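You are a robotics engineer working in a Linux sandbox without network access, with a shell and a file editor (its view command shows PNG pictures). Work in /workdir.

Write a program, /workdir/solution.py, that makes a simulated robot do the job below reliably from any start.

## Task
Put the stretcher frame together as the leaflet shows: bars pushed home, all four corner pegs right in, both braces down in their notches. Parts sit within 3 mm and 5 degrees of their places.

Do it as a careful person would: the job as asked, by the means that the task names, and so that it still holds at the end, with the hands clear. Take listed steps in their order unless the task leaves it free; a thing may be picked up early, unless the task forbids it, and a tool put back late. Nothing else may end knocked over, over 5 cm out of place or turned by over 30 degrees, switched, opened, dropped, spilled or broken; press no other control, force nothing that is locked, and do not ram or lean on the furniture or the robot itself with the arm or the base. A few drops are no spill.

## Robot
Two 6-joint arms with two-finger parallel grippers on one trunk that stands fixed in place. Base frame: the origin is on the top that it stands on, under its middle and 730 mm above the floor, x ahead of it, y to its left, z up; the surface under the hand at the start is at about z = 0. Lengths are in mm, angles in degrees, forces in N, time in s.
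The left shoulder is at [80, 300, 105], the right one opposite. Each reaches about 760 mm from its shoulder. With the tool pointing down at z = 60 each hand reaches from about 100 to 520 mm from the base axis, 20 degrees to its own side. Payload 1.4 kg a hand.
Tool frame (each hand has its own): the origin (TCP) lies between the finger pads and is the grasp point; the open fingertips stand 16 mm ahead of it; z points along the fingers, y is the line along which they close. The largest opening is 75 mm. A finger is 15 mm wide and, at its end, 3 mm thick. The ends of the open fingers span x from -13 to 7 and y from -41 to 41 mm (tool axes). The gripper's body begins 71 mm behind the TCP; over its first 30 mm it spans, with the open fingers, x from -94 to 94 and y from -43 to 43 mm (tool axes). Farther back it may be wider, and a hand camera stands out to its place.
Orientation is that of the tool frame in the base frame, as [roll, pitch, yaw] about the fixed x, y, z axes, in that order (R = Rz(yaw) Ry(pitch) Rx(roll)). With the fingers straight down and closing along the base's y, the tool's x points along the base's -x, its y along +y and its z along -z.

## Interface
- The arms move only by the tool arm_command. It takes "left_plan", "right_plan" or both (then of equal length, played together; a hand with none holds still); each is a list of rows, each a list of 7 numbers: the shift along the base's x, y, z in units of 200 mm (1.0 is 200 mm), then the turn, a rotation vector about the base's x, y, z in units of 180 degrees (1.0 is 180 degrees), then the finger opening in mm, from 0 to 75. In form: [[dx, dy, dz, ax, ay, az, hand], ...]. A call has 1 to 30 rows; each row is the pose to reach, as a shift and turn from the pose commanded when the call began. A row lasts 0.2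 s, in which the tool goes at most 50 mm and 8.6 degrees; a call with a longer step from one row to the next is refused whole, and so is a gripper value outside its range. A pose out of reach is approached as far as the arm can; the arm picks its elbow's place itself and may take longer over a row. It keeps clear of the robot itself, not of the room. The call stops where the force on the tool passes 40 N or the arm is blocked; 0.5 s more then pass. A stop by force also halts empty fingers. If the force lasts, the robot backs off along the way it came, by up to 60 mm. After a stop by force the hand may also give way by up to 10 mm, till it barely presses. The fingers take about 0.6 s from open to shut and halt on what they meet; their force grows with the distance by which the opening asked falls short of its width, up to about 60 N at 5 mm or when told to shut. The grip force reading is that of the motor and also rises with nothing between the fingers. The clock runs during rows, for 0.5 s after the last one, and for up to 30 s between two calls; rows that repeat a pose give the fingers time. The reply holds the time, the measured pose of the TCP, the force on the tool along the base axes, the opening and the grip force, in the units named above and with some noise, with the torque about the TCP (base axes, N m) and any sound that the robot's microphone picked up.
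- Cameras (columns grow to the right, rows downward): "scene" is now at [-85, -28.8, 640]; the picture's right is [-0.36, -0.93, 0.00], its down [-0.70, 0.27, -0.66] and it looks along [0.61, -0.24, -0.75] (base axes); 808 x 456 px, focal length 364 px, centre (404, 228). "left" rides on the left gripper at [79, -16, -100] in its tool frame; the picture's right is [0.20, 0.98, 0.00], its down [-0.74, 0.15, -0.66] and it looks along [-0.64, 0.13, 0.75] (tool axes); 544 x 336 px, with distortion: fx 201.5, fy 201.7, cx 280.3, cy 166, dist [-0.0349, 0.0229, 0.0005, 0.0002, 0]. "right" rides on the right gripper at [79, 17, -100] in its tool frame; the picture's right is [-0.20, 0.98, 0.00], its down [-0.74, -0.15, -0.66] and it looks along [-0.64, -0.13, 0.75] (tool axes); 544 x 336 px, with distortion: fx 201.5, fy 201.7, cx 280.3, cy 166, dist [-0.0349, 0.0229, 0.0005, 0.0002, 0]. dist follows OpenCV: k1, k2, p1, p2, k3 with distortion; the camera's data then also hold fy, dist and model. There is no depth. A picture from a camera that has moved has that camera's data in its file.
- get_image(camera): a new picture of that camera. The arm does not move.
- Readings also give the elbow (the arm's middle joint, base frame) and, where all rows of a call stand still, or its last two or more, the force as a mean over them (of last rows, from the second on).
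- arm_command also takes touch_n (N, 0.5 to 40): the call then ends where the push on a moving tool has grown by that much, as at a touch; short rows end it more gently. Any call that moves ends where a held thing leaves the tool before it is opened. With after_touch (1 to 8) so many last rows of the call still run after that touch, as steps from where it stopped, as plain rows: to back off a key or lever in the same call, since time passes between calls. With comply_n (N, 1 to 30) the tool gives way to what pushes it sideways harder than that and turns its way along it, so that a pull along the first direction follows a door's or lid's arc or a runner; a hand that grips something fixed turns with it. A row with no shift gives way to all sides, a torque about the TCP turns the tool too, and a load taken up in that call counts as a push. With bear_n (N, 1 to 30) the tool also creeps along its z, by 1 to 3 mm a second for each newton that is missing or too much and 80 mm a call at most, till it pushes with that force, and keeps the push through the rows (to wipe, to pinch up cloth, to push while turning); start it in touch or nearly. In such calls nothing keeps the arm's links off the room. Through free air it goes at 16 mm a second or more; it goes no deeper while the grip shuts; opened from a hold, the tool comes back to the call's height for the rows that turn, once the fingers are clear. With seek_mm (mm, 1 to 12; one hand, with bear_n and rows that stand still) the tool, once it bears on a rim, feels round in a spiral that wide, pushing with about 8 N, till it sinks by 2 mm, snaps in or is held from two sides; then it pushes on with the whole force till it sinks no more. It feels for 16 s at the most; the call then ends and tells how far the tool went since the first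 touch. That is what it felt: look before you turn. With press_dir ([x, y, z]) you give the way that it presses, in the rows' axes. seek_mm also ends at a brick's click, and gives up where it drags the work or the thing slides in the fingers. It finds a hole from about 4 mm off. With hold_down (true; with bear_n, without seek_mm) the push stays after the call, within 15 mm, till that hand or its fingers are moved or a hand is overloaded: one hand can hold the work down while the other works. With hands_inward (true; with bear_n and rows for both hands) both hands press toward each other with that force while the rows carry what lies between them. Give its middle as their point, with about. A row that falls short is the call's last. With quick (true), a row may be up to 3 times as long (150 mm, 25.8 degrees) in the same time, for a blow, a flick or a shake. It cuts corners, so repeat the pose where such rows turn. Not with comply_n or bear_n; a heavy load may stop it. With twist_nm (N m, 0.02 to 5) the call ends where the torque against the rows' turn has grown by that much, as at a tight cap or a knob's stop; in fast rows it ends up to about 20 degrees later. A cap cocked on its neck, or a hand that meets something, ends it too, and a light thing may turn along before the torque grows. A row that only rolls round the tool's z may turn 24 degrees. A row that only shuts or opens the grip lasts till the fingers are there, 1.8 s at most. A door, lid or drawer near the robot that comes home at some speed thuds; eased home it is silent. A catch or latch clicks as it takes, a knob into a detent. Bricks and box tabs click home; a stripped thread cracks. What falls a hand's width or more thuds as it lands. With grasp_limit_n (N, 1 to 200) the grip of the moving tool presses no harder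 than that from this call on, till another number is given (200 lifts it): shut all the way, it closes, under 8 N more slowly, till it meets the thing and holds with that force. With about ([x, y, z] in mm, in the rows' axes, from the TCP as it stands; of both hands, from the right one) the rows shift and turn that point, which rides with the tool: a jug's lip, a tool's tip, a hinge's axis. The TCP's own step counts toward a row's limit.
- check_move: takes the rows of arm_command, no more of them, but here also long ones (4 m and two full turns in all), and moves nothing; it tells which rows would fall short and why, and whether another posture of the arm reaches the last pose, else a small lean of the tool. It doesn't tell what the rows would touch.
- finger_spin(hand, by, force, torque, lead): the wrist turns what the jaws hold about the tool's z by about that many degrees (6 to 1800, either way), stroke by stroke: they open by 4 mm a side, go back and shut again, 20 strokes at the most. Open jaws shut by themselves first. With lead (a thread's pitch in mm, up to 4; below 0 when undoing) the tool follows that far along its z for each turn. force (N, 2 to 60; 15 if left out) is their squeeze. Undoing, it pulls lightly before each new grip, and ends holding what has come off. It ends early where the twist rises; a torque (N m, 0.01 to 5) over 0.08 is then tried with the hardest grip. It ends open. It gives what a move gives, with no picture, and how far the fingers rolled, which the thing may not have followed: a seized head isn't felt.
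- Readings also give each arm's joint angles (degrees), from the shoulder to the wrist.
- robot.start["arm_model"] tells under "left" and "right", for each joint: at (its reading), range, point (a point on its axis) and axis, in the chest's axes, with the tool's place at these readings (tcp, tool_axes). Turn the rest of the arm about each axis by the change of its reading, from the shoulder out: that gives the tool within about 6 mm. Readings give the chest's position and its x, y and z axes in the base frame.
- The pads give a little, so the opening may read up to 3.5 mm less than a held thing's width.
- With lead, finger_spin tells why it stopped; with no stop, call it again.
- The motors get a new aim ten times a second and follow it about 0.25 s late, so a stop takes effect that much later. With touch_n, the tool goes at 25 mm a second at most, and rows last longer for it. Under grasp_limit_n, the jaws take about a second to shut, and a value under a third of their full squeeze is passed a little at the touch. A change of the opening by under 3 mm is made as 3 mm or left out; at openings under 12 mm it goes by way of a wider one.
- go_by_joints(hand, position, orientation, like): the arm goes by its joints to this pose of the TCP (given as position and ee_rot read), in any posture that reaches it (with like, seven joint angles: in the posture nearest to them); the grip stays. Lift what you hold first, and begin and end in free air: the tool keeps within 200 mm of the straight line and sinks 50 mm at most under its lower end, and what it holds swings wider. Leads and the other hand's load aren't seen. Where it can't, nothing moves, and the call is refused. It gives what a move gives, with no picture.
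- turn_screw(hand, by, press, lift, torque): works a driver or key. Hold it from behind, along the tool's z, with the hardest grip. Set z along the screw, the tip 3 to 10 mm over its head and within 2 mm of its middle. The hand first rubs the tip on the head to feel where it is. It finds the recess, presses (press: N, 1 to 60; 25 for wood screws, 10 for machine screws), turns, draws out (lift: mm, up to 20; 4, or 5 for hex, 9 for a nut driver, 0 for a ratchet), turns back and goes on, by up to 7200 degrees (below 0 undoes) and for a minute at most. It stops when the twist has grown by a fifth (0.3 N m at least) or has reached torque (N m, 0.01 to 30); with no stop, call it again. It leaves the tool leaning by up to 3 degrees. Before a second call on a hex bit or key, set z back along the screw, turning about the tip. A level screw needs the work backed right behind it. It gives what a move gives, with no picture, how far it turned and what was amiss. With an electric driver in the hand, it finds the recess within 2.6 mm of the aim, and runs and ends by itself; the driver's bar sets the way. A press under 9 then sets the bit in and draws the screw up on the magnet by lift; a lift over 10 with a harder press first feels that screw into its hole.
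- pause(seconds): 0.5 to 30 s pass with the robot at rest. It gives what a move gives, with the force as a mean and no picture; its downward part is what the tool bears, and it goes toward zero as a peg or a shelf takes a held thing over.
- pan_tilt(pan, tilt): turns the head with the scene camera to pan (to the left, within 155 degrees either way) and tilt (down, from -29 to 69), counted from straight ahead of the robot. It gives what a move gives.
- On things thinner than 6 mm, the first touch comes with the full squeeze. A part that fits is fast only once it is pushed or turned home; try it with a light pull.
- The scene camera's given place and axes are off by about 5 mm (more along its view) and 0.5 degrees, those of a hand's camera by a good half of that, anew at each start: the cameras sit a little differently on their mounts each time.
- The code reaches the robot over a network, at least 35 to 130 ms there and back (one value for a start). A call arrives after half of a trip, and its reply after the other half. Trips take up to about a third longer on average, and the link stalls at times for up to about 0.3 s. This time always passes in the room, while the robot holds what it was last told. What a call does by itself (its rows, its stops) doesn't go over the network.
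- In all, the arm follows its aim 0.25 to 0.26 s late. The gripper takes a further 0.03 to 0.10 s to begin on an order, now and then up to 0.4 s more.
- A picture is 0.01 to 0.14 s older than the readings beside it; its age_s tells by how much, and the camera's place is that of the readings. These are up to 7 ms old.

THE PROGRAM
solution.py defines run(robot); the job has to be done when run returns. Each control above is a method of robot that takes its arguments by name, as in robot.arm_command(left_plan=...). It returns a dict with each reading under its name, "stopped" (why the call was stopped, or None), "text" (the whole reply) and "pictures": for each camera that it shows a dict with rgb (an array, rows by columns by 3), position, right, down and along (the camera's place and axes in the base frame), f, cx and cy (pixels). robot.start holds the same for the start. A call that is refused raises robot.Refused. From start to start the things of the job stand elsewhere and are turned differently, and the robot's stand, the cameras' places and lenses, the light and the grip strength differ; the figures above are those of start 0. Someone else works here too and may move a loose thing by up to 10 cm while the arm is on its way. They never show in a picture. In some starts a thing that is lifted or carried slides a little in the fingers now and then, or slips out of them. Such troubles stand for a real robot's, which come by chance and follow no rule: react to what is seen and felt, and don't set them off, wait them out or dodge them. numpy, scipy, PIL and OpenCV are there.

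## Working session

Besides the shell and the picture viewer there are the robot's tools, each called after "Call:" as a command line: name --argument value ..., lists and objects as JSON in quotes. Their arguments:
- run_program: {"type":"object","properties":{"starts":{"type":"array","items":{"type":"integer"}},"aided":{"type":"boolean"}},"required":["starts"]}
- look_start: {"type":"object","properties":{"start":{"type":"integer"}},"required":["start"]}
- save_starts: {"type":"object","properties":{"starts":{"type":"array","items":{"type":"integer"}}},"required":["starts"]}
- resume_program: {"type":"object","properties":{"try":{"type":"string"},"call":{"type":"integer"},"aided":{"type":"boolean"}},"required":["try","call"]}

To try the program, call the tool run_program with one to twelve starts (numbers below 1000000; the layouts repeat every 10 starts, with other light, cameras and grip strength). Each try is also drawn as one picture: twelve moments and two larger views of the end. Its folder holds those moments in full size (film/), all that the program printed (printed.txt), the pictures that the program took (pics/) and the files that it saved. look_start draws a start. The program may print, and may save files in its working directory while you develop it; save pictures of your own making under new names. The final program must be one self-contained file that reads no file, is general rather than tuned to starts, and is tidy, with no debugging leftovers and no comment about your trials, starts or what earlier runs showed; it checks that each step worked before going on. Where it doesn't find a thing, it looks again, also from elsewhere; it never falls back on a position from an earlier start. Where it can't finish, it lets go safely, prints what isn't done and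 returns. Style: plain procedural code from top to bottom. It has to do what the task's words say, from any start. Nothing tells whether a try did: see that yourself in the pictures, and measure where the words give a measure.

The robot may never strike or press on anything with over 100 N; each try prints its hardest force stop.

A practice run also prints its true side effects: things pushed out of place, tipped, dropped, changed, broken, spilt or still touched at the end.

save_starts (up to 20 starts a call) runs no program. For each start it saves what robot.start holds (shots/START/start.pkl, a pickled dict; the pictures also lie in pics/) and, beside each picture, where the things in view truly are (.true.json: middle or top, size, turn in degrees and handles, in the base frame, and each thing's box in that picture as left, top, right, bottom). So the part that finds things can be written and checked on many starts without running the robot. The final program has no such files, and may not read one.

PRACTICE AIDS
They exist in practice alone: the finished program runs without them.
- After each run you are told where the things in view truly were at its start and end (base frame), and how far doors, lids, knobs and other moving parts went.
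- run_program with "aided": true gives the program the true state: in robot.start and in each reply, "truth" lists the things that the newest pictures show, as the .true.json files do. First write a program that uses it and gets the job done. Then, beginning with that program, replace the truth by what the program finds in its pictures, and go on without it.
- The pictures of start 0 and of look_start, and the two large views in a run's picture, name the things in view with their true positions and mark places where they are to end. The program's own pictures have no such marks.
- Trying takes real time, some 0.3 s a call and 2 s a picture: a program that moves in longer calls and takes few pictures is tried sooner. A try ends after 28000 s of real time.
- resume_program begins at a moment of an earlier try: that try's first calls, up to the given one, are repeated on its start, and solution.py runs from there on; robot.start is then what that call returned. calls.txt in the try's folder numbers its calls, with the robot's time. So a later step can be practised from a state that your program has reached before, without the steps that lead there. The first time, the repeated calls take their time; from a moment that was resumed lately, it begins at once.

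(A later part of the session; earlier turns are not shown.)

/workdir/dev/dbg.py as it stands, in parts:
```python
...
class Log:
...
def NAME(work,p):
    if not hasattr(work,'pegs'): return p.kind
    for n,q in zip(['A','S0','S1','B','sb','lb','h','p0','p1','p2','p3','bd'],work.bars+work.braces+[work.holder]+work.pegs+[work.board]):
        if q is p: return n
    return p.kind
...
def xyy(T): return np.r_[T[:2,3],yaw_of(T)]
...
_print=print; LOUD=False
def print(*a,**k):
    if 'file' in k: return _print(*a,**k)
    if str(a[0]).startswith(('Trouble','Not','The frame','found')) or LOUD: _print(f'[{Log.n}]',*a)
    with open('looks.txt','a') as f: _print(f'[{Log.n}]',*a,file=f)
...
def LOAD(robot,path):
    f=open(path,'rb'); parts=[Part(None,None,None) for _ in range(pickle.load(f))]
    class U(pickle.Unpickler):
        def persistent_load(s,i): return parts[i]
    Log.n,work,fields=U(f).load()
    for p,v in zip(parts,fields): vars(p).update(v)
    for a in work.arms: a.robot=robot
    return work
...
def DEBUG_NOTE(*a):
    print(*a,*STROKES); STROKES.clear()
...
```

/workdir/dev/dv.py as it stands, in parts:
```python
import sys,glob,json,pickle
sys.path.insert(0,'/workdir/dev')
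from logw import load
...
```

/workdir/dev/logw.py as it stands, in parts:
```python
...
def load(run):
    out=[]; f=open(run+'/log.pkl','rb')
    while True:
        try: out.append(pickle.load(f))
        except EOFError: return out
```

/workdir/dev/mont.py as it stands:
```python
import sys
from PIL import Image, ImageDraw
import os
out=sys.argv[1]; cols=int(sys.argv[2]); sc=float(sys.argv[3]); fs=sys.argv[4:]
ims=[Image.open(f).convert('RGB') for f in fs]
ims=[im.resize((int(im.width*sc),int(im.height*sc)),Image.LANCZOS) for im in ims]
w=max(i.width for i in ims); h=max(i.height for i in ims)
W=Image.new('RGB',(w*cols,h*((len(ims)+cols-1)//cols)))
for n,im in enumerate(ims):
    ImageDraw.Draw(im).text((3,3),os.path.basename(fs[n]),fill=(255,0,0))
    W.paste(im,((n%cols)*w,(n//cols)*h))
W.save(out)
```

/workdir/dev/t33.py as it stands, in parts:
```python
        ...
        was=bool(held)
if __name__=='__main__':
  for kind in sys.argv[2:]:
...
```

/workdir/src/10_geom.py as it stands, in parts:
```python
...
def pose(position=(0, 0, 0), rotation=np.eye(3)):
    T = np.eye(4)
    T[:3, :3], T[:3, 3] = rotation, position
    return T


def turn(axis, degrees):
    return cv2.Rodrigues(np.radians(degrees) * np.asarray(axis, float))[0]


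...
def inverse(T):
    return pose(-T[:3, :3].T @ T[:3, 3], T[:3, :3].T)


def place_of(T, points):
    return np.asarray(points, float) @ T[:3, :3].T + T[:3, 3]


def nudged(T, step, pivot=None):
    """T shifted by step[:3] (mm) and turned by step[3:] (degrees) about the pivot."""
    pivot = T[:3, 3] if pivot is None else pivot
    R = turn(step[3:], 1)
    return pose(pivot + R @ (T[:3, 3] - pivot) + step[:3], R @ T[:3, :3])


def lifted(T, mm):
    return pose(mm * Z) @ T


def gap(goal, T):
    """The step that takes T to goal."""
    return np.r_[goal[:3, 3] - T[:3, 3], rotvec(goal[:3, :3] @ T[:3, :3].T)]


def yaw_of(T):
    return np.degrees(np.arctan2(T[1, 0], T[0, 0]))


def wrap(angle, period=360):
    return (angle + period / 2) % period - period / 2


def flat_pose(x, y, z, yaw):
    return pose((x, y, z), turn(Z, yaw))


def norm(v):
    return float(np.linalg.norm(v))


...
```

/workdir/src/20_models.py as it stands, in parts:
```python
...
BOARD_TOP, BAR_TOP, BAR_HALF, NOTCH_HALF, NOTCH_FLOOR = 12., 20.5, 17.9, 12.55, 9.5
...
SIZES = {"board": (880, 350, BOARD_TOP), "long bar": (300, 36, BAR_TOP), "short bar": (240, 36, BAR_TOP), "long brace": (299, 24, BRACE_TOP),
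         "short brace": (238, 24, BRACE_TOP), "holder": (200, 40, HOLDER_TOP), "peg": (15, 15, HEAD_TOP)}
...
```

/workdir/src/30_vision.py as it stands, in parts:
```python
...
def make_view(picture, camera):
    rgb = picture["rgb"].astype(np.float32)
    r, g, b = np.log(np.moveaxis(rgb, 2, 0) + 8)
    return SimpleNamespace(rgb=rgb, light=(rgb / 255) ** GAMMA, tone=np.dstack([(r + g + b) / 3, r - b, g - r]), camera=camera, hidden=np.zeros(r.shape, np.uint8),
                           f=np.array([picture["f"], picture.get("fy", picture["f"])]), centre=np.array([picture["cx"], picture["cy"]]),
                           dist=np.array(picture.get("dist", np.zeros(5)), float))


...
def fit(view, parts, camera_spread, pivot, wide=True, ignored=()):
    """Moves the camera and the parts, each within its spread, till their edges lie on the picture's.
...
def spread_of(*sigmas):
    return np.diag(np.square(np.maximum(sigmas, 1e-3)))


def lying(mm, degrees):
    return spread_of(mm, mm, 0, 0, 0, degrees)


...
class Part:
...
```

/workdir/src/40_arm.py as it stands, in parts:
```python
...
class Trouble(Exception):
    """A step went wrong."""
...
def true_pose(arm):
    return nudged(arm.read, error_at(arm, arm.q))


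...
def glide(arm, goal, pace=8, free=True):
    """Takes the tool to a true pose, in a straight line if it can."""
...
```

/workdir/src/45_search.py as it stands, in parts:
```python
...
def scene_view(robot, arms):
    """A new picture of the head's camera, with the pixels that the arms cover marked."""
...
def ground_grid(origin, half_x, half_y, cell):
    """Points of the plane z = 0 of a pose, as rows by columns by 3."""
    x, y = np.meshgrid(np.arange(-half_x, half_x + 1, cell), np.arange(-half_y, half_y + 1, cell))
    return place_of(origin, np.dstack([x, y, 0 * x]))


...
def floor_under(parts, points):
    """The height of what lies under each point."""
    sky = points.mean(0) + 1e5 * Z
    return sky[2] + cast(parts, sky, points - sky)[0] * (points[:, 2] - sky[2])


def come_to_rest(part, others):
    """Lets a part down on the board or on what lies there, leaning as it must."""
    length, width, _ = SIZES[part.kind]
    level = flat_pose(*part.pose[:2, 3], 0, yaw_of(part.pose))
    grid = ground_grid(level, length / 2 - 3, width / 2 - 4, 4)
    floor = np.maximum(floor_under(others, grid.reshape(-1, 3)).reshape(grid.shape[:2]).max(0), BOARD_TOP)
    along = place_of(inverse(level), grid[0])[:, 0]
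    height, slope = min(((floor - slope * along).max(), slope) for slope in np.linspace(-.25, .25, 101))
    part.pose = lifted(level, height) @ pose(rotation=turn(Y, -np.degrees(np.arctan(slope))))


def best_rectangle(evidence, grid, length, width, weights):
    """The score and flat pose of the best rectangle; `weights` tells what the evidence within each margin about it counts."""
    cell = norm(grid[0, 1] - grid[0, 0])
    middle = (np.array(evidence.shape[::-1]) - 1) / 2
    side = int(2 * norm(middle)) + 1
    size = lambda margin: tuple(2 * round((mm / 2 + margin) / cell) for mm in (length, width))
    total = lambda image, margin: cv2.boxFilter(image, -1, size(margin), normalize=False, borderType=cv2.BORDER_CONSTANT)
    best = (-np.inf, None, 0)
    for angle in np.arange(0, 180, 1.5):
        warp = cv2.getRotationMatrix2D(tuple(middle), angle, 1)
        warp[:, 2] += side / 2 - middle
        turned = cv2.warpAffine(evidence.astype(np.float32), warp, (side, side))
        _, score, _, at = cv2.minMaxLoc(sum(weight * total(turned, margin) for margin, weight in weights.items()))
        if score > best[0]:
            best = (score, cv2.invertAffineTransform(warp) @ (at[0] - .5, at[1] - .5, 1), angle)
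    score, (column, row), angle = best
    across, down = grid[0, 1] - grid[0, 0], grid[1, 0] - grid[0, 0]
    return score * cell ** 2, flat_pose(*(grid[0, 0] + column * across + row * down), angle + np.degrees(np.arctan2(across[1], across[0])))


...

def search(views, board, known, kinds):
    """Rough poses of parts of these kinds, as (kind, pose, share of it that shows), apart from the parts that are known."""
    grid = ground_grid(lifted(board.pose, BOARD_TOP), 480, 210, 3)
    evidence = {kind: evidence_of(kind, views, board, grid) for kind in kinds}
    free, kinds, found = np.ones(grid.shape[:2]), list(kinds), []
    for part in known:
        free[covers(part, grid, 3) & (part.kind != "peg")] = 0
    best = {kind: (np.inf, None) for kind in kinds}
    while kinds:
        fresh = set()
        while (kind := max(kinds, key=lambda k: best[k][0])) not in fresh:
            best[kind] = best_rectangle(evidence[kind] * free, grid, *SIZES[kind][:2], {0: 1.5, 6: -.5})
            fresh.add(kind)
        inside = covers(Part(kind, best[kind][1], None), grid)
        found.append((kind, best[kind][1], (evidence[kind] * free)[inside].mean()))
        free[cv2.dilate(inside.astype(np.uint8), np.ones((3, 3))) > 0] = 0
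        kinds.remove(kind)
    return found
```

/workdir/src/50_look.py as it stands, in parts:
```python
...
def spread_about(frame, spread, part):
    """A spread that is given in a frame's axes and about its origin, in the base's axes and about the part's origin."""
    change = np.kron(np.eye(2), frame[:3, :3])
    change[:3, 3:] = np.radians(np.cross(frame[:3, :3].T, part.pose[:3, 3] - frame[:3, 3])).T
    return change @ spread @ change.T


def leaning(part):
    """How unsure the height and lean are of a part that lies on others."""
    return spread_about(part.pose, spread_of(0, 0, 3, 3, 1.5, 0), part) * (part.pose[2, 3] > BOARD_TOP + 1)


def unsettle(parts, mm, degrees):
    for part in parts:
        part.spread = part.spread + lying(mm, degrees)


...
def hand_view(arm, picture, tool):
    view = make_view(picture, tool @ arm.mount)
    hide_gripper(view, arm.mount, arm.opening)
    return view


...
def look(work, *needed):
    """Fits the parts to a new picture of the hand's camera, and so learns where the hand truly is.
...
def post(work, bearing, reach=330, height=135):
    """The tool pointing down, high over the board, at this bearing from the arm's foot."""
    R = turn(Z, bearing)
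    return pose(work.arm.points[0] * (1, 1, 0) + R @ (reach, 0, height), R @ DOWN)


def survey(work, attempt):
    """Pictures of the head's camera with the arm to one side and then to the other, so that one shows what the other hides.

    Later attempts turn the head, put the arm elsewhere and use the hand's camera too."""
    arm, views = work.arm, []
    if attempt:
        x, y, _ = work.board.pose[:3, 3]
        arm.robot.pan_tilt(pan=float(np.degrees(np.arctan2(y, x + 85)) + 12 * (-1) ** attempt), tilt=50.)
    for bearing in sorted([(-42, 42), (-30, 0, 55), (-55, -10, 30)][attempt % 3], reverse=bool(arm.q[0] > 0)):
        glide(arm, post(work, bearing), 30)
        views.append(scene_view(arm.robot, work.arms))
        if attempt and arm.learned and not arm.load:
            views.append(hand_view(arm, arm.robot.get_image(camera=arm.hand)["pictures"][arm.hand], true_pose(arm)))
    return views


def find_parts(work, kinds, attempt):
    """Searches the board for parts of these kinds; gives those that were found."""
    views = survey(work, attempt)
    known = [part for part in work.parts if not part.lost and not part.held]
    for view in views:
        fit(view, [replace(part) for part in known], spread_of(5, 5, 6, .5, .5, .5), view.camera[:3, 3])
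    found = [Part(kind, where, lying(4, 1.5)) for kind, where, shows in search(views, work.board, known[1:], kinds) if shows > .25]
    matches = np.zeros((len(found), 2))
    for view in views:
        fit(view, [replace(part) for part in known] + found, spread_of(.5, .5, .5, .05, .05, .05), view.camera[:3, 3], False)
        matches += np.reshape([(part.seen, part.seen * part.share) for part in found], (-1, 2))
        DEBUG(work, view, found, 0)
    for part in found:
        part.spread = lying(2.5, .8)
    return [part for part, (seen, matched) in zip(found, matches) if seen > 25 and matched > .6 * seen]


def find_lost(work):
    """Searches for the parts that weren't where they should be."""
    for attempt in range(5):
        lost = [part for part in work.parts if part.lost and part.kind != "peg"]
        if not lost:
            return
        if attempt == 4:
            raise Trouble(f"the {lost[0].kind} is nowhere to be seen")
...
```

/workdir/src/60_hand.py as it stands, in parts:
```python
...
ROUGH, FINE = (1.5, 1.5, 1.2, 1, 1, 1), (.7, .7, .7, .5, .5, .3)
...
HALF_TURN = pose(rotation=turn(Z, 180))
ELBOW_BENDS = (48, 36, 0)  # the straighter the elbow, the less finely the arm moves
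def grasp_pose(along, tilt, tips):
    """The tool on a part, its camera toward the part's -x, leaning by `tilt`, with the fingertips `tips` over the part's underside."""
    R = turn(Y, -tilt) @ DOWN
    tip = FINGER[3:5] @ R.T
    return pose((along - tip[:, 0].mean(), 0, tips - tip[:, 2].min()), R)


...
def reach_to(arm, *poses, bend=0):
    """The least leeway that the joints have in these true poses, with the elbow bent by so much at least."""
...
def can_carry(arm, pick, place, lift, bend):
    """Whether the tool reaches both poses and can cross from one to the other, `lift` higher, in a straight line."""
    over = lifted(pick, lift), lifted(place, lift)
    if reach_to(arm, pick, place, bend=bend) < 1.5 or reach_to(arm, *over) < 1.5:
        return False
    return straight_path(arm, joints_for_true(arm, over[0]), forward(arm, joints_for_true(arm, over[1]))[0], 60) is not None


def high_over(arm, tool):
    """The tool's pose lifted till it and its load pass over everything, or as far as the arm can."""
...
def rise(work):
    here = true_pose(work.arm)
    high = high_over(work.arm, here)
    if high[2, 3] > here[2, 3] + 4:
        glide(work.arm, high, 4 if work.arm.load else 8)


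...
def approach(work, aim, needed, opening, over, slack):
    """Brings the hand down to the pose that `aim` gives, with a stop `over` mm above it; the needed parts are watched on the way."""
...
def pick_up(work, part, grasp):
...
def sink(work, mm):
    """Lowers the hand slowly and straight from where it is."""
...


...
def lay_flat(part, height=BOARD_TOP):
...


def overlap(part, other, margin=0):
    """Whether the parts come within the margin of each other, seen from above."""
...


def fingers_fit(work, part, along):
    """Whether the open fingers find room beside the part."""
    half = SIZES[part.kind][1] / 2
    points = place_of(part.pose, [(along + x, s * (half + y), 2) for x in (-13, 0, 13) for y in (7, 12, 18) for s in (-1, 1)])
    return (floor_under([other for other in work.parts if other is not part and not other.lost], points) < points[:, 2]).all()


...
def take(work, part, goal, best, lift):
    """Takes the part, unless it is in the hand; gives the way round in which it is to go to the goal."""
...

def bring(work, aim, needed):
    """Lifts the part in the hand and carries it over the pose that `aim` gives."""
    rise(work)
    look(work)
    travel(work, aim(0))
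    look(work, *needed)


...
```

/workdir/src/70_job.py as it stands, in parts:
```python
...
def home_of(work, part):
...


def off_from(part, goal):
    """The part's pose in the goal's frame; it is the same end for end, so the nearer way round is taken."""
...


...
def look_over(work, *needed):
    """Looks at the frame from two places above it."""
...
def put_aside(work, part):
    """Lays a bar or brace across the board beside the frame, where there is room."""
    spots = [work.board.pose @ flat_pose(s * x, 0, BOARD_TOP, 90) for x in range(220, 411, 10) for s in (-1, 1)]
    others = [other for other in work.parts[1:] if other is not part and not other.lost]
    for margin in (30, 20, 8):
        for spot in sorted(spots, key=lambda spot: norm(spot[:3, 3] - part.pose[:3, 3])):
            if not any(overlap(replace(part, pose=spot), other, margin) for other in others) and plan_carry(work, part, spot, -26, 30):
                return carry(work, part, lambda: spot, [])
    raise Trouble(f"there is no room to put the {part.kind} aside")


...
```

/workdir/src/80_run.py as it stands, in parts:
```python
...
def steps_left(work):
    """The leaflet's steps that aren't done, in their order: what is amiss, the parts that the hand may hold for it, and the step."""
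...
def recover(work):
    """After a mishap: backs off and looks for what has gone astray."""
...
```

View /workdir/tmp/m.png

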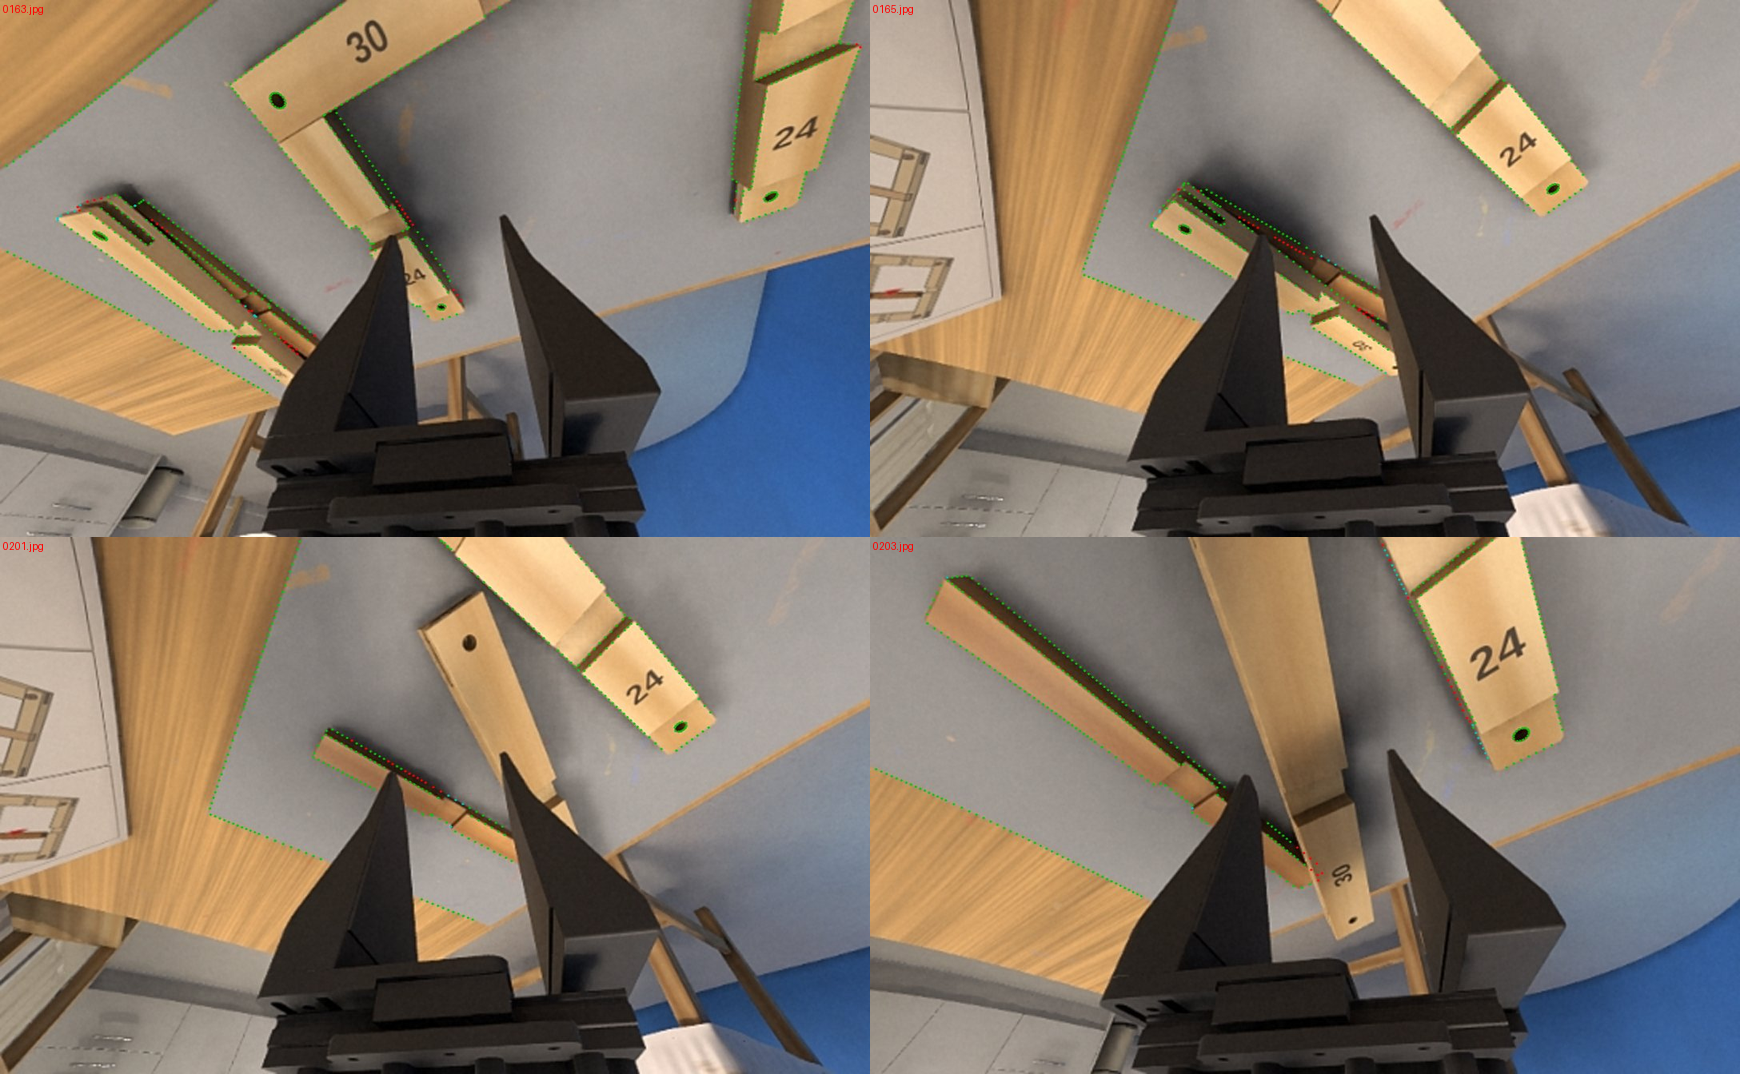

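```bash
cd /workdir && python3 - <<'E'
import pickle
v,P,t,x=pickle.load(open('runs/034_start64/drop_1.pkl','rb')); print(x); print(len(v),[w['rgb'].shape for w in v])
E
```

```text
{'name': 'long stretcher bar', 'centre': [416.0, -541.0, 29.0], 'size': [300.0, 36.0, 21.0], 'yaw': 155.0, 'tilt': 23, 'foot_top_z': [12.0, 45.0]}
6 [(456, 808, 3), (336, 544, 3), (456, 808, 3), (336, 544, 3), (456, 808, 3), (336, 544, 3)]
```

```bash
cd /workdir && python3 - <<'E'
p='src/45_search.py'; s=open(p).read()
old=s[s.index("def come_to_rest"):s.index("def best_rectangle(")]
new='''def at_rest(kind, where, others):
    """The pose of a part that is let down at this place, on the board or on what lies there."""
    length, width, height = SIZES[kind]
    level = flat_pose(*where[:2, 3], 0, yaw_of(where))
    points = ground_grid(np.eye(4), length / 2, width / 2, 4).reshape(-1, 3)
    floor = np.maximum(floor_under(others, place_of(level, points)), BOARD_TOP)
    slopes = ground_grid(np.eye(4), 14, 14, 1).reshape(-1, 3) * (.015, .03, 0)
    heights = (floor - slopes @ points.T).max(1)
    slope = slopes[heights.argmin()]
    return lifted(level, heights.min() + height / 2) @ pose(rotation=turn(np.cross(slope, Z), np.degrees(1))) @ pose(-height / 2 * Z)


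'''
s=s.replace(old,new)
open(p,'w').write(s)
E
cat > dev/t36.py <<'E'
import sys,time; sys.path.insert(0,'/workdir/dev')
from dv import *
def load_drop(f):
    V,P,t,x=pickle.load(open(f,'rb')); views=[]
    for v in V:
        w=make_view({'rgb':v['rgb'],'f':v['f'][0],'fy':v['f'][1],'cx':v['centre'][0],'cy':v['centre'][1],'dist':v['dist']},v['camera']); w.hidden=v['hidden']; views.append(w)
    parts=[Part(**{k:u for k,u in p.items() if k!='name'}) for p in P]
    return views,parts,x
def err(part,x):
    c=place_of(part.pose,SIZES[part.kind][2]/2*Z); d=(c-x['centre'])@turn(Z,x['yaw'])
    return np.r_[d,wrap(yaw_of(part.pose)-x['yaw'],180),np.degrees(np.arccos(min(1,part.pose[2,2]))),x['tilt']].round(1)
if __name__=='__main__':
  for f in sys.argv[1:]:
    views,parts,x=load_drop(f); lost=[p for p in parts if p.lost][0]; known=[p for p in parts if not p.lost]
    for v in views: fit(v,[replace(p) for p in known],spread_of(5,5,6,.5,.5,.5),v.camera[:3,3])
    print(f,'prior',err(lost,x))
    seeds=[lost.pose]+[w for k,w,s in search(views,known[0],known[1:],[lost.kind])]
    for where in seeds:
      for roll in (0,-15,15):
        t0=time.time()
        p=Part(lost.kind,at_rest(lost.kind,where,known),None); 
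        if roll: p.pose=flat_pose(*where[:2,3],p.pose[2,3]+3,yaw_of(where))@pose(rotation=turn(X,roll))
        e0=err(p,x)
        p.spread=spread_about(p.pose,spread_of(12,12,5,8,2,5),p); sc=[]
        for rnd in range(2):
            for v in views:
                fit(v,[replace(q) for q in known]+[p],spread_of(.5,.5,.5,.05,.05,.05),v.camera[:3,3],not rnd,ignored=())
                p.spread=p.spread+spread_about(p.pose,spread_of(2,2,1.5,3,.6,.7),p)*(not rnd)
                if rnd: sc.append((round(p.seen),round(p.share,1)))
        print('  ',e0,'->',err(p,x),round(sum(a*(b-.5) for a,b in sc)),[(a,float(b)) for a,b in sc],round(time.time()-t0,1))
E
python3 dev/t36.py runs/034_start64/drop_*.pkl
```

```text
runs/034_start64/drop_0.pkl prior [ -4.5 -25.3  38.2  -9.6   0.2  11. ]
   [ -4.4 -25.3   1.5  -9.6   0.   11. ] -> [-3.7  3.7 -3.1 -6.2  9.1 11. ] -29 [(2, 0.3), (141, 0.3), (31, 0.6), (76, 0.4), (41, 0.6), (0, 0.0)] 1.4
   [ -4.  -22.7   4.2  -9.6  15.   11. ] -> [ 1.5  7.   0.5 -0.8 11.1 11. ] 141 [(4, 0.9), (157, 1.0), (34, 0.9), (93, 0.8), (49, 0.9), (0, 0.0)] 1.4
   [ -4.9 -27.9   4.2  -9.6  15.   11. ] -> [-14.3   1.1  -0.5  -3.5  25.9  11. ] -39 [(3, 0.9), (94, 0.4), (25, 0.4), (83, 0.2), (37, 0.4), (0, 0.0)] 1.4
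   [-4.7 16.  -1.8  0.9  7.1 11. ] -> [ 1.5  7.1  0.4 -0.7 11.1 11. ] 141 [(4, 1.0), (155, 1.0), (34, 0.9), (93, 0.8), (49, 0.9), (0, 0.0)] 1.4
   [-4.7 18.7  1.   0.8 15.  11. ] -> [ 1.5  7.1  0.4 -0.7 11.1 11. ] 139 [(4, 0.7), (155, 1.0), (34, 0.9), (93, 0.8), (49, 0.9), (0, 0.0)] 1.5
   [-4.6 13.4  1.   0.8 15.  11. ] -> [ 1.6  8.6 -5.3 -0.8 29.4 11. ] 29 [(7, 0.8), (72, 0.6), (32, 0.6), (67, 0.6), (48, 0.7), (0, 0.0)] 1.5
runs/034_start64/drop_1.pkl prior [ -2.9 -12.4  41.7 -12.4   0.2  23. ]
   [ -2.9 -12.5   8.9 -12.5   3.8  23. ] -> [-1.6  8.3 -0.5 -0.5 22.2 23. ] 190 [(0, 0.0), (139, 1.0), (0, 0.0), (209, 0.9), (73, 1.0), (0, 0.0)] 1.5
   [ -2.3  -9.9  11.6 -12.4  15.   23. ] -> [-1.5  8.3 -0.5 -0.5 22.2 23. ] 189 [(0, 0.0), (137, 1.0), (0, 0.0), (209, 0.9), (73, 1.0), (0, 0.0)] 1.4
   [ -3.4 -15.1  11.6 -12.4  15.   23. ] -> [  4.8 -10.4  -0.   -8.8  30.9  23. ] -97 [(0, 0.0), (182, 0.2), (0, 0.0), (126, 0.2), (49, 0.4), (0, 0.0)] 1.5
   [-2.   8.5 -1.4 -0.7 17.2 23. ] -> [-1.6  8.3 -0.5 -0.5 22.2 23. ] 190 [(0, 0.0), (139, 1.0), (0, 0.0), (209, 0.9), (73, 1.0), (0, 0.0)] 1.6
   [-2.  11.2  1.8 -0.7 15.  23. ] -> [-1.6  8.3 -0.5 -0.5 22.2 23. ] 189 [(0, 0.0), (138, 1.0), (0, 0.0), (209, 0.9), (73, 1.0), (0, 0.0)] 1.4
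   [-2.1  5.9  1.8 -0.7 15.  23. ] -> [-1.6  8.3 -0.5 -0.5 22.2 23. ] 189 [(0, 0.0), (138, 1.0), (0, 0.0), (209, 0.9), (73, 1.0), (0, 0.0)] 1.5
```

```bash
cd /workdir && python3 - <<'E'
p='src/50_look.py'; s=open(p).read()
old=s[s.index("def survey("):]
new='''def survey(work, attempt):
    """Pictures of the head's camera with the arm to one side and then to the other, so that one shows what the other hides.

    Later attempts turn the head, put the arm elsewhere and use the hand's camera too. Gives them with the parts whose places are known."""
    arm, views = work.arm, []
    if attempt:
        x, y, _ = work.board.pose[:3, 3]
        arm.robot.pan_tilt(pan=float(np.degrees(np.arctan2(y, x + 85)) + 12 * (-1) ** attempt), tilt=50.)
    for bearing in sorted([(-42, 42), (-42, 0, 42), (-55, -15, 30), (-30, 15, 55)][attempt % 4], reverse=bool(arm.q[0] > 0)):
        glide(arm, post(work, bearing, 330 - abs(bearing) // 30 * 0), 30)
        views.append(scene_view(arm.robot, work.arms))
        if arm.learned and not arm.load:
            views.append(hand_view(arm, arm.robot.get_image(camera=arm.hand)["pictures"][arm.hand], true_pose(arm)))
    known = [part for part in work.parts if not part.lost and not part.held]
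    for view in views:
        fit(view, [replace(part) for part in known], spread_of(5, 5, 6, .5, .5, .5), view.camera[:3, 3])
    return views, known


def tally(views, known, parts, wide=False):
    """Fits the parts to each of the views; gives for each by how many its matched edge points pass 60 in 100."""
    scores = np.zeros(len(parts))
    for view in views:
        fit(view, [replace(part) for part in known] + parts, spread_of(.5, .5, .5, .05, .05, .05), view.camera[:3, 3], wide)
        scores += [part.seen * (part.share - .6) for part in parts]
        for part in parts:
            part.spread = part.spread + lying(1.5, .5) + leaning(part) / 3
    return scores


def find_parts(work, kinds, attempt):
    """Searches the board for parts of these kinds; gives those that were found."""
    views, known = survey(work, attempt)
    found = [Part(kind, where, lying(4, 1.5)) for kind, where in search(views, known, kinds)]
    return [replace(part, spread=lying(2.5, .8)) for part, score in zip(found, tally(views, known, found)) if score > 3]


def ways_to_lie(kind, where, known):
    """A part at this place: flat on the board, and, near other parts, also on them or leaning against them."""
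    flat = Part(kind, flat_pose(*where[:2, 3], BOARD_TOP, yaw_of(where)), lying(8, 3))
    if kind == "holder" or not any(overlap(flat, other, 25) for other in known[1:]):
        return [flat]
    rest = at_rest(kind, where, known)
    poses = [rest] + [lifted(flat.pose, rest[2, 3] - BOARD_TOP + 4) @ pose(rotation=turn(X, roll)) for roll in (-15, 15)]
    return [flat] + [Part(kind, T, spread_about(T, spread_of(12, 12, 5, 8, 2, 5), flat)) for T in poses]


def find_lost(work):
    """Searches for the parts that weren't where they should be, about their last places and all over the board."""
    lost = lambda: [part for part in work.parts if part.lost and part.kind != "peg"]
    for attempt in range(1, 5):
        if not lost():
            return
        rise(work)
        views, known = survey(work, attempt)
        sightings = search(views, known, [part.kind for part in lost()])
        for kind, last in [(part.kind, part.pose) for part in lost()]:
            guesses = [guess for where in [last] + [T for k, T in sightings if k == kind] for guess in ways_to_lie(kind, where, known)]
            for guess in guesses:
                tally(views, known, [guess], True)
            scores = [tally(views, known, [guess])[0] * (1.2 if guess.pose[2, 3] < BOARD_TOP + .1 else 1) for guess in guesses]
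            DEBUG_NOTE("guesses", np.array(scores))
            if max(scores) > 10:
                found = guesses[np.argmax(scores)]
                part = min((part for part in lost() if part.kind == kind), key=lambda part: norm(part.pose[:3, 3] - found.pose[:3, 3]))
                part.false_alarms += norm(off_from(found, part.pose)[:3, 3]) < 3
                DEBUG_NOTE("found", NAME(work, part), xyy(part.pose), "->", xyy(found.pose), found.pose[2, 3].round(1), np.array(scores))
                part.pose, part.spread, part.lost = found.pose, lying(2.5, .8) + leaning(found), False
                known.append(part)
    if lost():
        raise Trouble(f"the {lost()[0].kind} is nowhere to be seen")
'''
new=new.replace("post(work, bearing, 330 - abs(bearing) // 30 * 0)","post(work, bearing)")
s=s.replace(old,new)
open(p,'w').write(s)
p='src/45_search.py'; s=open(p).read()
s=s.replace('''def search(views, board, known, kinds):
    """Rough poses of parts of these kinds, as (kind, pose, share of it that shows), apart from the parts that are known."""
    grid = ground_grid(lifted(board.pose, BOARD_TOP), 480, 210, 3)
''','''def search(views, known, kinds):
    """Rough poses of parts of these kinds, as (kind, pose), apart from the parts that are known: the board and what lies on it."""
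    board = known[0]
    grid = ground_grid(lifted(board.pose, BOARD_TOP), 480, 210, 3)
''')
s=s.replace("    for part in known:\n        free[","    for part in known[1:]:\n        free[")
s=s.replace('''        found.append((kind, best[kind][1], (evidence[kind] * free)[inside].mean()))
''','''        if (evidence[kind] * free)[inside].mean() > .25:
            found.append((kind, best[kind][1]))
''')
open(p,'w').write(s)
E
cat > dev/e14.py <<'E'

CK='__CK__'
LOUD=False
KIND={'long bar':'long stretcher bar','short brace':'short cross brace','long brace':'long cross brace'}
_survey=survey; LAST=[]
def survey(work,attempt):
    views,known=_survey(work,attempt)
    LAST.append(([{**vars(v),'rgb':v.rgb.astype(np.uint8),'light':None,'tone':None,'debug':None} for v in views],[{**vars(p),'seat':None,'name':NAME(work,p)} for p in work.parts]))
    return views,known
def run(robot):
    robot=Log(robot); work=LOAD(robot,CK); arm=work.arm
    look_over(work)
    part=steps_left(work)[0][1][0]; start=part.pose; home=home_of(work,part)@pose((0,41*(part is work.second),0))
    for k,share in enumerate(SHARES):
      try:
        way=take(work,part,home,-30,35)
        rise(work); look(work)
        if k==0: a=true_pose(arm)@arm.in_hand; b=high_over(arm,home@way@inverse(arm.in_hand))@arm.in_hand
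        def at(s):
            T=nudged(a,s*gap(b,a))
            if T[:3,0]@(true_pose(arm)@arm.in_hand)[:3,0]<0: T=T@HALF_TURN
            return T@inverse(arm.in_hand)
        glide(arm,at(share-.05),25)
        goal=at(share+.01); held=arm.in_hand
        arm.load,part.held,part.lost,arm.grip=None,False,True,SIZES[part.kind][1]+8.
        glide(arm,goal,12)
        part.pose=true_pose(arm)@held; prior=part.pose; LAST.clear()
        try: recover(work)
        except Trouble as e: _print('Trouble',e)
        t=robot.get_image(camera='scene')['truth']; t=t['things'] if isinstance(t,dict) else t
        x=min((x for x in t if x['name']==KIND[part.kind]),key=lambda x:norm(np.array(x['centre'][:2])-prior[:2,3]))
        pickle.dump((*LAST[0],t,x),open(f'drop_{k}.pkl','wb'))
        A=min((x for x in t if x['name']==KIND['long bar']),key=lambda x:x['centre'][0]); off=(work.first.pose[:3,3]-A['centre'])*(1,1,0)
        _print('drop',k,Log.n,'truth',x['centre']+off,x['yaw'],x['tilt'],'seen',place_of(part.pose,SIZES[part.kind][2]/2*Z),yaw_of(part.pose).round(1),np.degrees(np.arccos(part.pose[2,2])).round(1),part.lost,[NAME(work,p) for p in work.parts if p.lost])
      except Trouble as e:
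        _print('Trouble',e); break
SHARES=(.3,.45,.6,.75,.9,.15)
E
./mkr e14 031_start64 125
```

```text
(no output)
```

Call:
resume_program --try "031_start64" --call 125 --aided true

```text
start 64: the program ran to its end; ended at 496 s after 198 calls; force stops 0; side effects: str long b is still touched; picture: runs/035_start64/film.png
truly, at the start (base frame, mm): long stretcher bar middle [250.0, -305.0, 23.0], turned 90.0 degrees; long stretcher bar middle [375.0, -680.0, 23.0], turned -179.0 degrees; short stretcher bar middle [385.0, -530.0, 23.0], turned 88.0 degrees; short stretcher bar middle [365.0, -80.0, 23.0], turned 92.0 degrees; short cross brace middle [375.0, -605.0, 18.0], turned 180.0 degrees; long cross brace middle [375.0, -5.0, 18.0], turned 180.0 degrees; corner peg middle [460.0, 80.0, 32.0], turned 90.0 degrees; corner peg middle [410.0, 80.0, 32.0], turned 90.0 degrees; corner peg middle [360.0, 80.0, 32.0], turned 90.0 degrees; corner peg middle [310.0, 80.0, 32.0], turned 90.0 degrees; work board middle [375.0, -305.0, 6.0], turned 90.0 degrees; peg holder middle [385.0, 80.0, 24.0], turned 90.0 degrees
truly, at the end (base frame, mm): long stretcher bar middle [250.0, -305.0, 23.0], turned 90.0 degrees; long stretcher bar middle [479.0, -362.0, 66.0], turned 104.0 degrees; short stretcher bar middle [352.0, -438.0, 23.0], turned 90.0 degrees; short stretcher bar middle [352.0, -172.0, 23.0], turned 90.0 degrees; short cross brace middle [375.0, -605.0, 18.0], turned 180.0 degrees; long cross brace middle [375.0, -5.0, 18.0], turned -180.0 degrees; corner peg middle [460.0, 80.0, 32.0], turned 90.0 degrees; corner peg middle [410.0, 80.0, 32.0], turned 90.0 degrees; corner peg middle [360.0, 80.0, 32.0], turned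 90.0 degrees; corner peg middle [310.0, 80.0, 32.0], turned 90.0 degrees; work board middle [375.0, -305.0, 6.0], turned 90.0 degrees; peg holder middle [385.0, 80.0, 24.0], turned 90.0 degrees
[161] found B [ 410.2 -572.   152.7] -> [ 402.2 -587.8  159.1] 22.0 [ -6.   91.6  91.2  91.4 -23.6  91.8  88.6  93.2]
drop 0 170 truth [ 402.4 -585.5   32. ] 159.0 8 seen [ 401.6 -587.2   30.9] 159.5 8.3 False []
[196] found B [ 429.1 -514.5  139.1] -> [ 425.9 -532.7  145.3] 27.9 [-113.9  170.5  173.5  172.5  -65.   172.5  172.5  171.3]
drop 1 205 truth [ 427.4 -530.5   37. ] 145.0 13 seen [ 426.8 -531.9   37.1] 145.2 12.4 False []
[230] found B [ 447.7 -459.2  125.3] -> [ 439.6 -477.7  127.1] 31.0 [-93.6 130.1 129.8 130.6 -77.8 130.1 129.9 130. ]
drop 2 239 truth [ 439.4 -478.5   41. ] 127.0 8 seen [ 438.9 -479.7   41.3] 127.0 8.0 False []
[265] found B [ 465.6 -403.4  111.8] -> [ 456.9 -425.6  117.3] 25.1 [-152.9  186.5  185.2  185.1   44.7  184.5  186.3  185.3]
drop 3 274 truth [ 456.4 -423.4   36. ] 118.0 5 seen [ 455.9 -424.8   36. ] 117.3 5.5 False []
[301] found B [ 482.5 -346.8   97.9] -> [ 479.3 -369.4  104.4] 12.0 [-59.3 216.7 217.8 215.8 261.1 217.1 217.2 216.8]
drop 4 310 truth [ 478.1 -368.5   23. ] 105.0 0 seen [ 478.5 -369.5   22.3] 104.4 0.0 False []
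Trouble the arm can't reach [ 415. -654.   79.]
```

```bash
cd /workdir && sed -i 's/^SHARES=.*/SHARES=(.3,.45,.55,.65,.8,.9,1.0)/' dev/e14.py && ./mkr e14 031_start64 364
```

```text
(no output)
```

Call:
resume_program --try "031_start64" --call 364 --aided true

```text
start 64: the program ran to its end; ended at 711 s after 72 calls; force stops 0; side effects: none; picture: runs/036_start64/film.png
truly, at the start (base frame, mm): long stretcher bar middle [250.0, -305.0, 23.0], turned 90.0 degrees; long stretcher bar middle [375.0, -680.0, 23.0], turned -179.0 degrees; short stretcher bar middle [385.0, -530.0, 23.0], turned 88.0 degrees; short stretcher bar middle [365.0, -80.0, 23.0], turned 92.0 degrees; short cross brace middle [375.0, -605.0, 18.0], turned 180.0 degrees; long cross brace middle [375.0, -5.0, 18.0], turned 180.0 degrees; corner peg middle [460.0, 80.0, 32.0], turned 90.0 degrees; corner peg middle [410.0, 80.0, 32.0], turned 90.0 degrees; corner peg middle [360.0, 80.0, 32.0], turned 90.0 degrees; corner peg middle [310.0, 80.0, 32.0], turned 90.0 degrees; work board middle [375.0, -305.0, 6.0], turned 90.0 degrees; peg holder middle [385.0, 80.0, 24.0], turned 90.0 degrees
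truly, at the end (base frame, mm): long stretcher bar middle [250.0, -306.0, 23.0], turned 90.0 degrees; long stretcher bar middle [454.0, -305.0, 23.0], turned 90.0 degrees; short stretcher bar middle [352.0, -438.0, 23.0], turned 90.0 degrees; short stretcher bar middle [352.0, -174.0, 23.0], turned 90.0 degrees; short cross brace middle [365.0, -485.0, 18.0], turned -180.0 degrees; long cross brace middle [375.0, -5.0, 18.0], turned -180.0 degrees; corner peg middle [454.0, -437.0, 30.0], turned 26.0 degrees; corner peg middle [454.0, -173.0, 30.0], turned 60.0 degrees; corner peg middle [250.0, -438.0, 30.0], turned 1.0 degrees; corner peg middle [250.0, -174.0, 30.0], turned 66.0 degrees; peg holder middle [387.0, 82.0, 24.0], turned 90.0 degrees; work board middle [375.0, -305.0, 6.0], turned 90.0 degrees; leaflet middle [23.0, -642.0, 133.0], turned 96.0 degrees
[393] found sb [ 366.1 -521.1   -0.1] -> [ 364.8 -539.6   -0.3] 12.0 [-124.2  131.2]
drop 0 402 truth [ 365.2 -539.3   18. ] 180.0 0 seen [ 364.6 -540.    17.1] -0.4 0.0 False []
[427] found sb [ 362.4 -476.2   -0.5] -> [ 363.1 -493.    -0.2] 12.0 [-12.8 106.2 105.3 105.1 108.6 103.  104.1 103.1]
drop 1 436 truth [ 363.1 -492.2   18. ] -180.0 0 seen [ 363.  -493.1   17.1] -0.2 0.0 False []
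Trouble the hand can't take the short brace to its place
```

```bash
cd /workdir && ./mkr e14 031_start64 401
```

```text
(no output)
```

Call:
resume_program --try "031_start64" --call 401 --aided true

```text
start 64: the program ran to its end; ended at 1110 s after 262 calls; force stops 0; side effects: none; picture: runs/037_start64/film.png
truly, at the start (base frame, mm): long stretcher bar middle [250.0, -305.0, 23.0], turned 90.0 degrees; long stretcher bar middle [375.0, -680.0, 23.0], turned -179.0 degrees; short stretcher bar middle [385.0, -530.0, 23.0], turned 88.0 degrees; short stretcher bar middle [365.0, -80.0, 23.0], turned 92.0 degrees; short cross brace middle [375.0, -605.0, 18.0], turned 180.0 degrees; long cross brace middle [375.0, -5.0, 18.0], turned 180.0 degrees; corner peg middle [460.0, 80.0, 32.0], turned 90.0 degrees; corner peg middle [410.0, 80.0, 32.0], turned 90.0 degrees; corner peg middle [360.0, 80.0, 32.0], turned 90.0 degrees; corner peg middle [310.0, 80.0, 32.0], turned 90.0 degrees; work board middle [375.0, -305.0, 6.0], turned 90.0 degrees; peg holder middle [385.0, 80.0, 24.0], turned 90.0 degrees
truly, at the end (base frame, mm): long stretcher bar middle [250.0, -307.0, 23.0], turned 90.0 degrees; long stretcher bar middle [454.0, -306.0, 23.0], turned 90.0 degrees; short stretcher bar middle [352.0, -438.0, 23.0], turned 90.0 degrees; short stretcher bar middle [351.0, -174.0, 23.0], turned 90.0 degrees; short cross brace middle [353.0, -307.0, 28.0], turned -180.0 degrees; long cross brace middle [353.0, -292.0, 39.0], turned 93.0 degrees; corner peg middle [454.0, -438.0, 30.0], turned 26.0 degrees; corner peg middle [453.0, -174.0, 30.0], turned 59.0 degrees; corner peg middle [250.0, -439.0, 30.0], turned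 1.0 degrees; corner peg middle [249.0, -175.0, 30.0], turned 67.0 degrees; peg holder middle [387.0, 82.0, 24.0], turned 90.0 degrees; work board middle [375.0, -305.0, 6.0], turned 90.0 degrees; leaflet middle [23.0, -642.0, 133.0], turned 96.0 degrees
[431] found lb [ 367.9 -106.1  -27.8] -> [369.4 -89.  -23.3] 12.0 [203.9 188.9 197.  196.8 200.8 190.8 191.7 187. ]
drop 0 440 truth [367.  -88.6  18. ] 157.0 0 seen [368.9 -88.9  17.1] -23.3 0.0 False []
[474] found lb [ 363.2 -150.3  -41. ] -> [ 368.8 -131.2  -36.5] 29.3 [-13.8 188.5 180.7 186.2 -13.3 174.2 172.  128.2]
drop 1 483 truth [ 363.  -131.5   37. ] 144.0 19 seen [ 364.3 -131.6   36.8] -36.6 18.1 False []
[515] found lb [ 362.1 -181.3  -50.3] -> [ 367.  -159.9  -41. ] 29.2 [ 48.9 120.  121.5  57.1  55.1 140.8 105.3 121.1]
drop 2 524 truth [ 364.  -160.4   37. ] 140.0 7 seen [ 365.7 -159.9   35.8] -40.7 7.7 False []
[550] found lb [ 359.9 -211.5  -59.1] -> [ 361.3 -194.2  -54.1] 30.6 [ 32.1 135.8 137.2 105.1  35.8 147.3 112.6 144.8]
drop 3 559 truth [ 359.  -194.3   39. ] 127.0 0 seen [ 359.8 -194.9   37.7] -53.6 0.6 False []
[584] found lb [ 355.7 -256.   -72.7] -> [ 361.6 -235.6  -70.2] 30.5 [ 23.7 163.3 157.3 173.2  13.  166.2 173.2 163.7]
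drop 4 593 truth [ 358.9 -237.3   39. ] 111.0 0 seen [ 359.9 -237.1   37.4] -69.7 1.1 False []
[618] found lb [ 352.7 -286.4  -81.8] -> [ 354.7 -267.3  -76.4] 31.4 [ 34.4 166.9 138.8 170.2  11.  163.1 162.8 164.2]
drop 5 627 truth [ 352.6 -268.2   39. ] 104.0 0 seen [ 353.9 -267.9   37.1] -76.4 0.8 False []
[654] found lb [ 350.5 -316.7  -90.7] -> [ 351.7 -300.1  -86.9] 32.9 [-33.7 166.9 167.9 158.4 -37.8 159.3 163.9 164.5]
drop 6 663 truth [ 350.8 -299.4   39. ] 93.0 0 seen [ 351.8 -300.1   37.4] -86.7 1.0 False []
```

```bash
cd /workdir && python3 - <<'E'
p='src/60_hand.py'; s=open(p).read()
old=s[s.index("def fingers_fit("):s.index("def bring(")]
new='''def others_than(work, part):
    return [other for other in work.parts[1:] if other is not part and not other.lost]


def fingers_fit(others, part, along):
    """Whether the open fingers find room beside the part."""
    half = SIZES[part.kind][1] / 2
    points = place_of(part.pose, [(along + x, s * (half + y), 2) for x in (-13, 0, 13) for y in (7, 12, 18) for s in (-1, 1)])
    return (floor_under(others, points) < points[:, 2]).all()


def plan_carry(work, part, start, goal, best, lift):
    """A grasp on the part at `start`, the nearer to `best` along it the better, and the way round in which it can then go to the goal; or None."""
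    arm = work.arm
    if part.held:
        ways = [way for way in (np.eye(4), HALF_TURN) if reach_to(arm, goal @ way @ inverse(arm.in_hand)) > 0]
        return (None, max(ways, key=lambda way: (goal @ way)[:3, 0] @ start[:3, 0])) if ways else None
    end = min(SIZES[part.kind][0] / 2 - 35, 115) - 15 * (part.kind == "short bar")
    alongs = [s * a for a in [*np.linspace(26, end, 5), best] for s in (-1, 1)]
    roomy = [along for along in alongs if fingers_fit(others_than(work, part), replace(part, pose=start), along)]
    options = sorted((abs(along - best) + 1.5 * abs(tilt) + 40 * rank, along, tilt, bend)
                     for along in alongs for tilt in range(-20, 41, 10) for rank, bend in enumerate(ELBOW_BENDS))
    for _, along, tilt, bend in options:
        for sign, flip in ((1, np.eye(4)), (-1, HALF_TURN)):
            grasp = flip @ grasp_pose(along, tilt, 2.5 if "brace" in part.kind else 4)
            for way in (flip, flip @ HALF_TURN):
                if sign * along in roomy and can_carry(arm, start @ grasp, goal @ way @ grasp, lift, bend):
                    return grasp, way
    return None


def draw_along(work, part, shift):
    """Draws a part over the board with the fingertips on its middle."""
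    arm, top = work.arm, floor_under([part], part.pose[None, :3, 3])[0] - part.pose[2, 3]
    touches = [flip @ grasp_pose(0, tilt, top) for tilt in range(0, 41, 10) for flip in (np.eye(4), HALF_TURN)]
    touch = next((T for T in touches if reach_to(arm, lifted(part.pose @ T, 15), part.pose @ T, pose(shift) @ part.pose @ T) > 2), None)
    if touch is None:
        raise Trouble(f"the {part.kind} is out of reach")
    approach(work, lambda: lifted(part.pose @ touch, 2), [part], SIZES[part.kind][1] - 14, 12, ROUGH)
    sink(work, 7)
    glide(arm, pose(shift) @ lifted(part.pose @ touch, -5), 2, False)
    part.pose = pose(shift) @ part.pose
    lay_flat(part)
    unsettle([part], 4, 2)
    rise(work)
    look(work, part)


def take(work, part, goal, best, lift):
    """Takes the part, unless it is in the hand, if need be after drawing it clear of others; gives the way round in which it is to go to the goal."""
    plan = plan_carry(work, part, part.pose, goal, best, lift)
    if plan is None and not part.held:
        for shift in sorted(ground_grid(pose(rotation=turn(Z, yaw_of(part.pose))), 60, 45, 15).reshape(-1, 3), key=norm)[1:]:
            way = [replace(part, pose=pose(share * shift) @ part.pose) for share in (.7, 1.4)]
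            if not any(overlap(moved, other) for moved in way for other in others_than(work, part)) \\
                    and plan_carry(work, part, pose(shift) @ part.pose, goal, best, lift):
                draw_along(work, part, 1.4 * shift)
                plan = plan_carry(work, part, part.pose, goal, best, lift)
                break
    if plan is None:
        raise Trouble(f"the hand can't take the {part.kind} to its place")
    if not part.held:
        pick_up(work, part, plan[0])
    return plan[1]


'''
s=s.replace(old,new)
open(p,'w').write(s)
p='src/70_job.py'; s=open(p).read()
s=s.replace('''    others = [other for other in work.parts[1:] if other is not part and not other.lost]
''','''    others = others_than(work, part)
''').replace("plan_carry(work, part, spot, -26, 30)","plan_carry(work, part, part.pose, spot, -26, 30)")
open(p,'w').write(s)
E
sed -i 's/^SHARES=.*/SHARES=(.46,.5,.55,.6,.65,.7,.8,.9,1.0)/' dev/e14.py && ./mkr e14 031_start64 364
```

```text
(no output)
```

Call:
resume_program --try "031_start64" --call 364 --aided true

```text
start 64: the program ran to its end; ended at 744 s after 90 calls; force stops 0; side effects: none; picture: runs/038_start64/film.png
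truly, at the start (base frame, mm): long stretcher bar middle [250.0, -305.0, 23.0], turned 90.0 degrees; long stretcher bar middle [375.0, -680.0, 23.0], turned -179.0 degrees; short stretcher bar middle [385.0, -530.0, 23.0], turned 88.0 degrees; short stretcher bar middle [365.0, -80.0, 23.0], turned 92.0 degrees; short cross brace middle [375.0, -605.0, 18.0], turned 180.0 degrees; long cross brace middle [375.0, -5.0, 18.0], turned 180.0 degrees; corner peg middle [460.0, 80.0, 32.0], turned 90.0 degrees; corner peg middle [410.0, 80.0, 32.0], turned 90.0 degrees; corner peg middle [360.0, 80.0, 32.0], turned 90.0 degrees; corner peg middle [310.0, 80.0, 32.0], turned 90.0 degrees; work board middle [375.0, -305.0, 6.0], turned 90.0 degrees; peg holder middle [385.0, 80.0, 24.0], turned 90.0 degrees
truly, at the end (base frame, mm): long stretcher bar middle [250.0, -306.0, 23.0], turned 90.0 degrees; long stretcher bar middle [454.0, -305.0, 23.0], turned 90.0 degrees; short stretcher bar middle [352.0, -438.0, 23.0], turned 90.0 degrees; short stretcher bar middle [352.0, -174.0, 23.0], turned 90.0 degrees; short cross brace middle [364.0, -471.0, 18.0], turned -180.0 degrees; long cross brace middle [375.0, -5.0, 18.0], turned -180.0 degrees; corner peg middle [454.0, -437.0, 30.0], turned 26.0 degrees; corner peg middle [454.0, -173.0, 30.0], turned 60.0 degrees; corner peg middle [250.0, -174.0, 30.0], turned 66.0 degrees; work board middle [375.0, -305.0, 6.0], turned 90.0 degrees; peg holder middle [387.0, 82.0, 24.0], turned 90.0 degrees; leaflet middle [23.0, -642.0, 133.0], turned 96.0 degrees
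[397] found sb [ 364.2 -474.2   -0.3] -> [ 363.4 -492.2   -0.1] 11.0 [-12.7 104.3 108.7 108.6 107.4 105.7 108.1 106.1]
drop 0 406 truth [ 363.2 -491.5   18. ] -180.0 0 seen [ 363.  -492.2   16.1] -0.1 0.5 False []
[443] found sb [ 360.8 -462.2   -0.3] -> [ 362.1 -479.3   -0. ] 11.1 [ 30.9  84.8 -26.  -81.6  31.3  44.4  69.2  40.8]
drop 1 452 truth [ 362.1 -478.4   18. ] -180.0 0 seen [ 362.  -479.4   16.2] -0.1 3.0 False []
Trouble the short brace isn't where it was
```

```bash
cd /workdir && sed -n '/\[406\]/,$p' runs/038_start64/looks.txt | cut -c1-170 | tail -42; python3 dev/mont.py tmp/m.png 2 .8 $(ls runs/038_start64/ov/*.jpg | tail -4)
```

```text
(no output)
```

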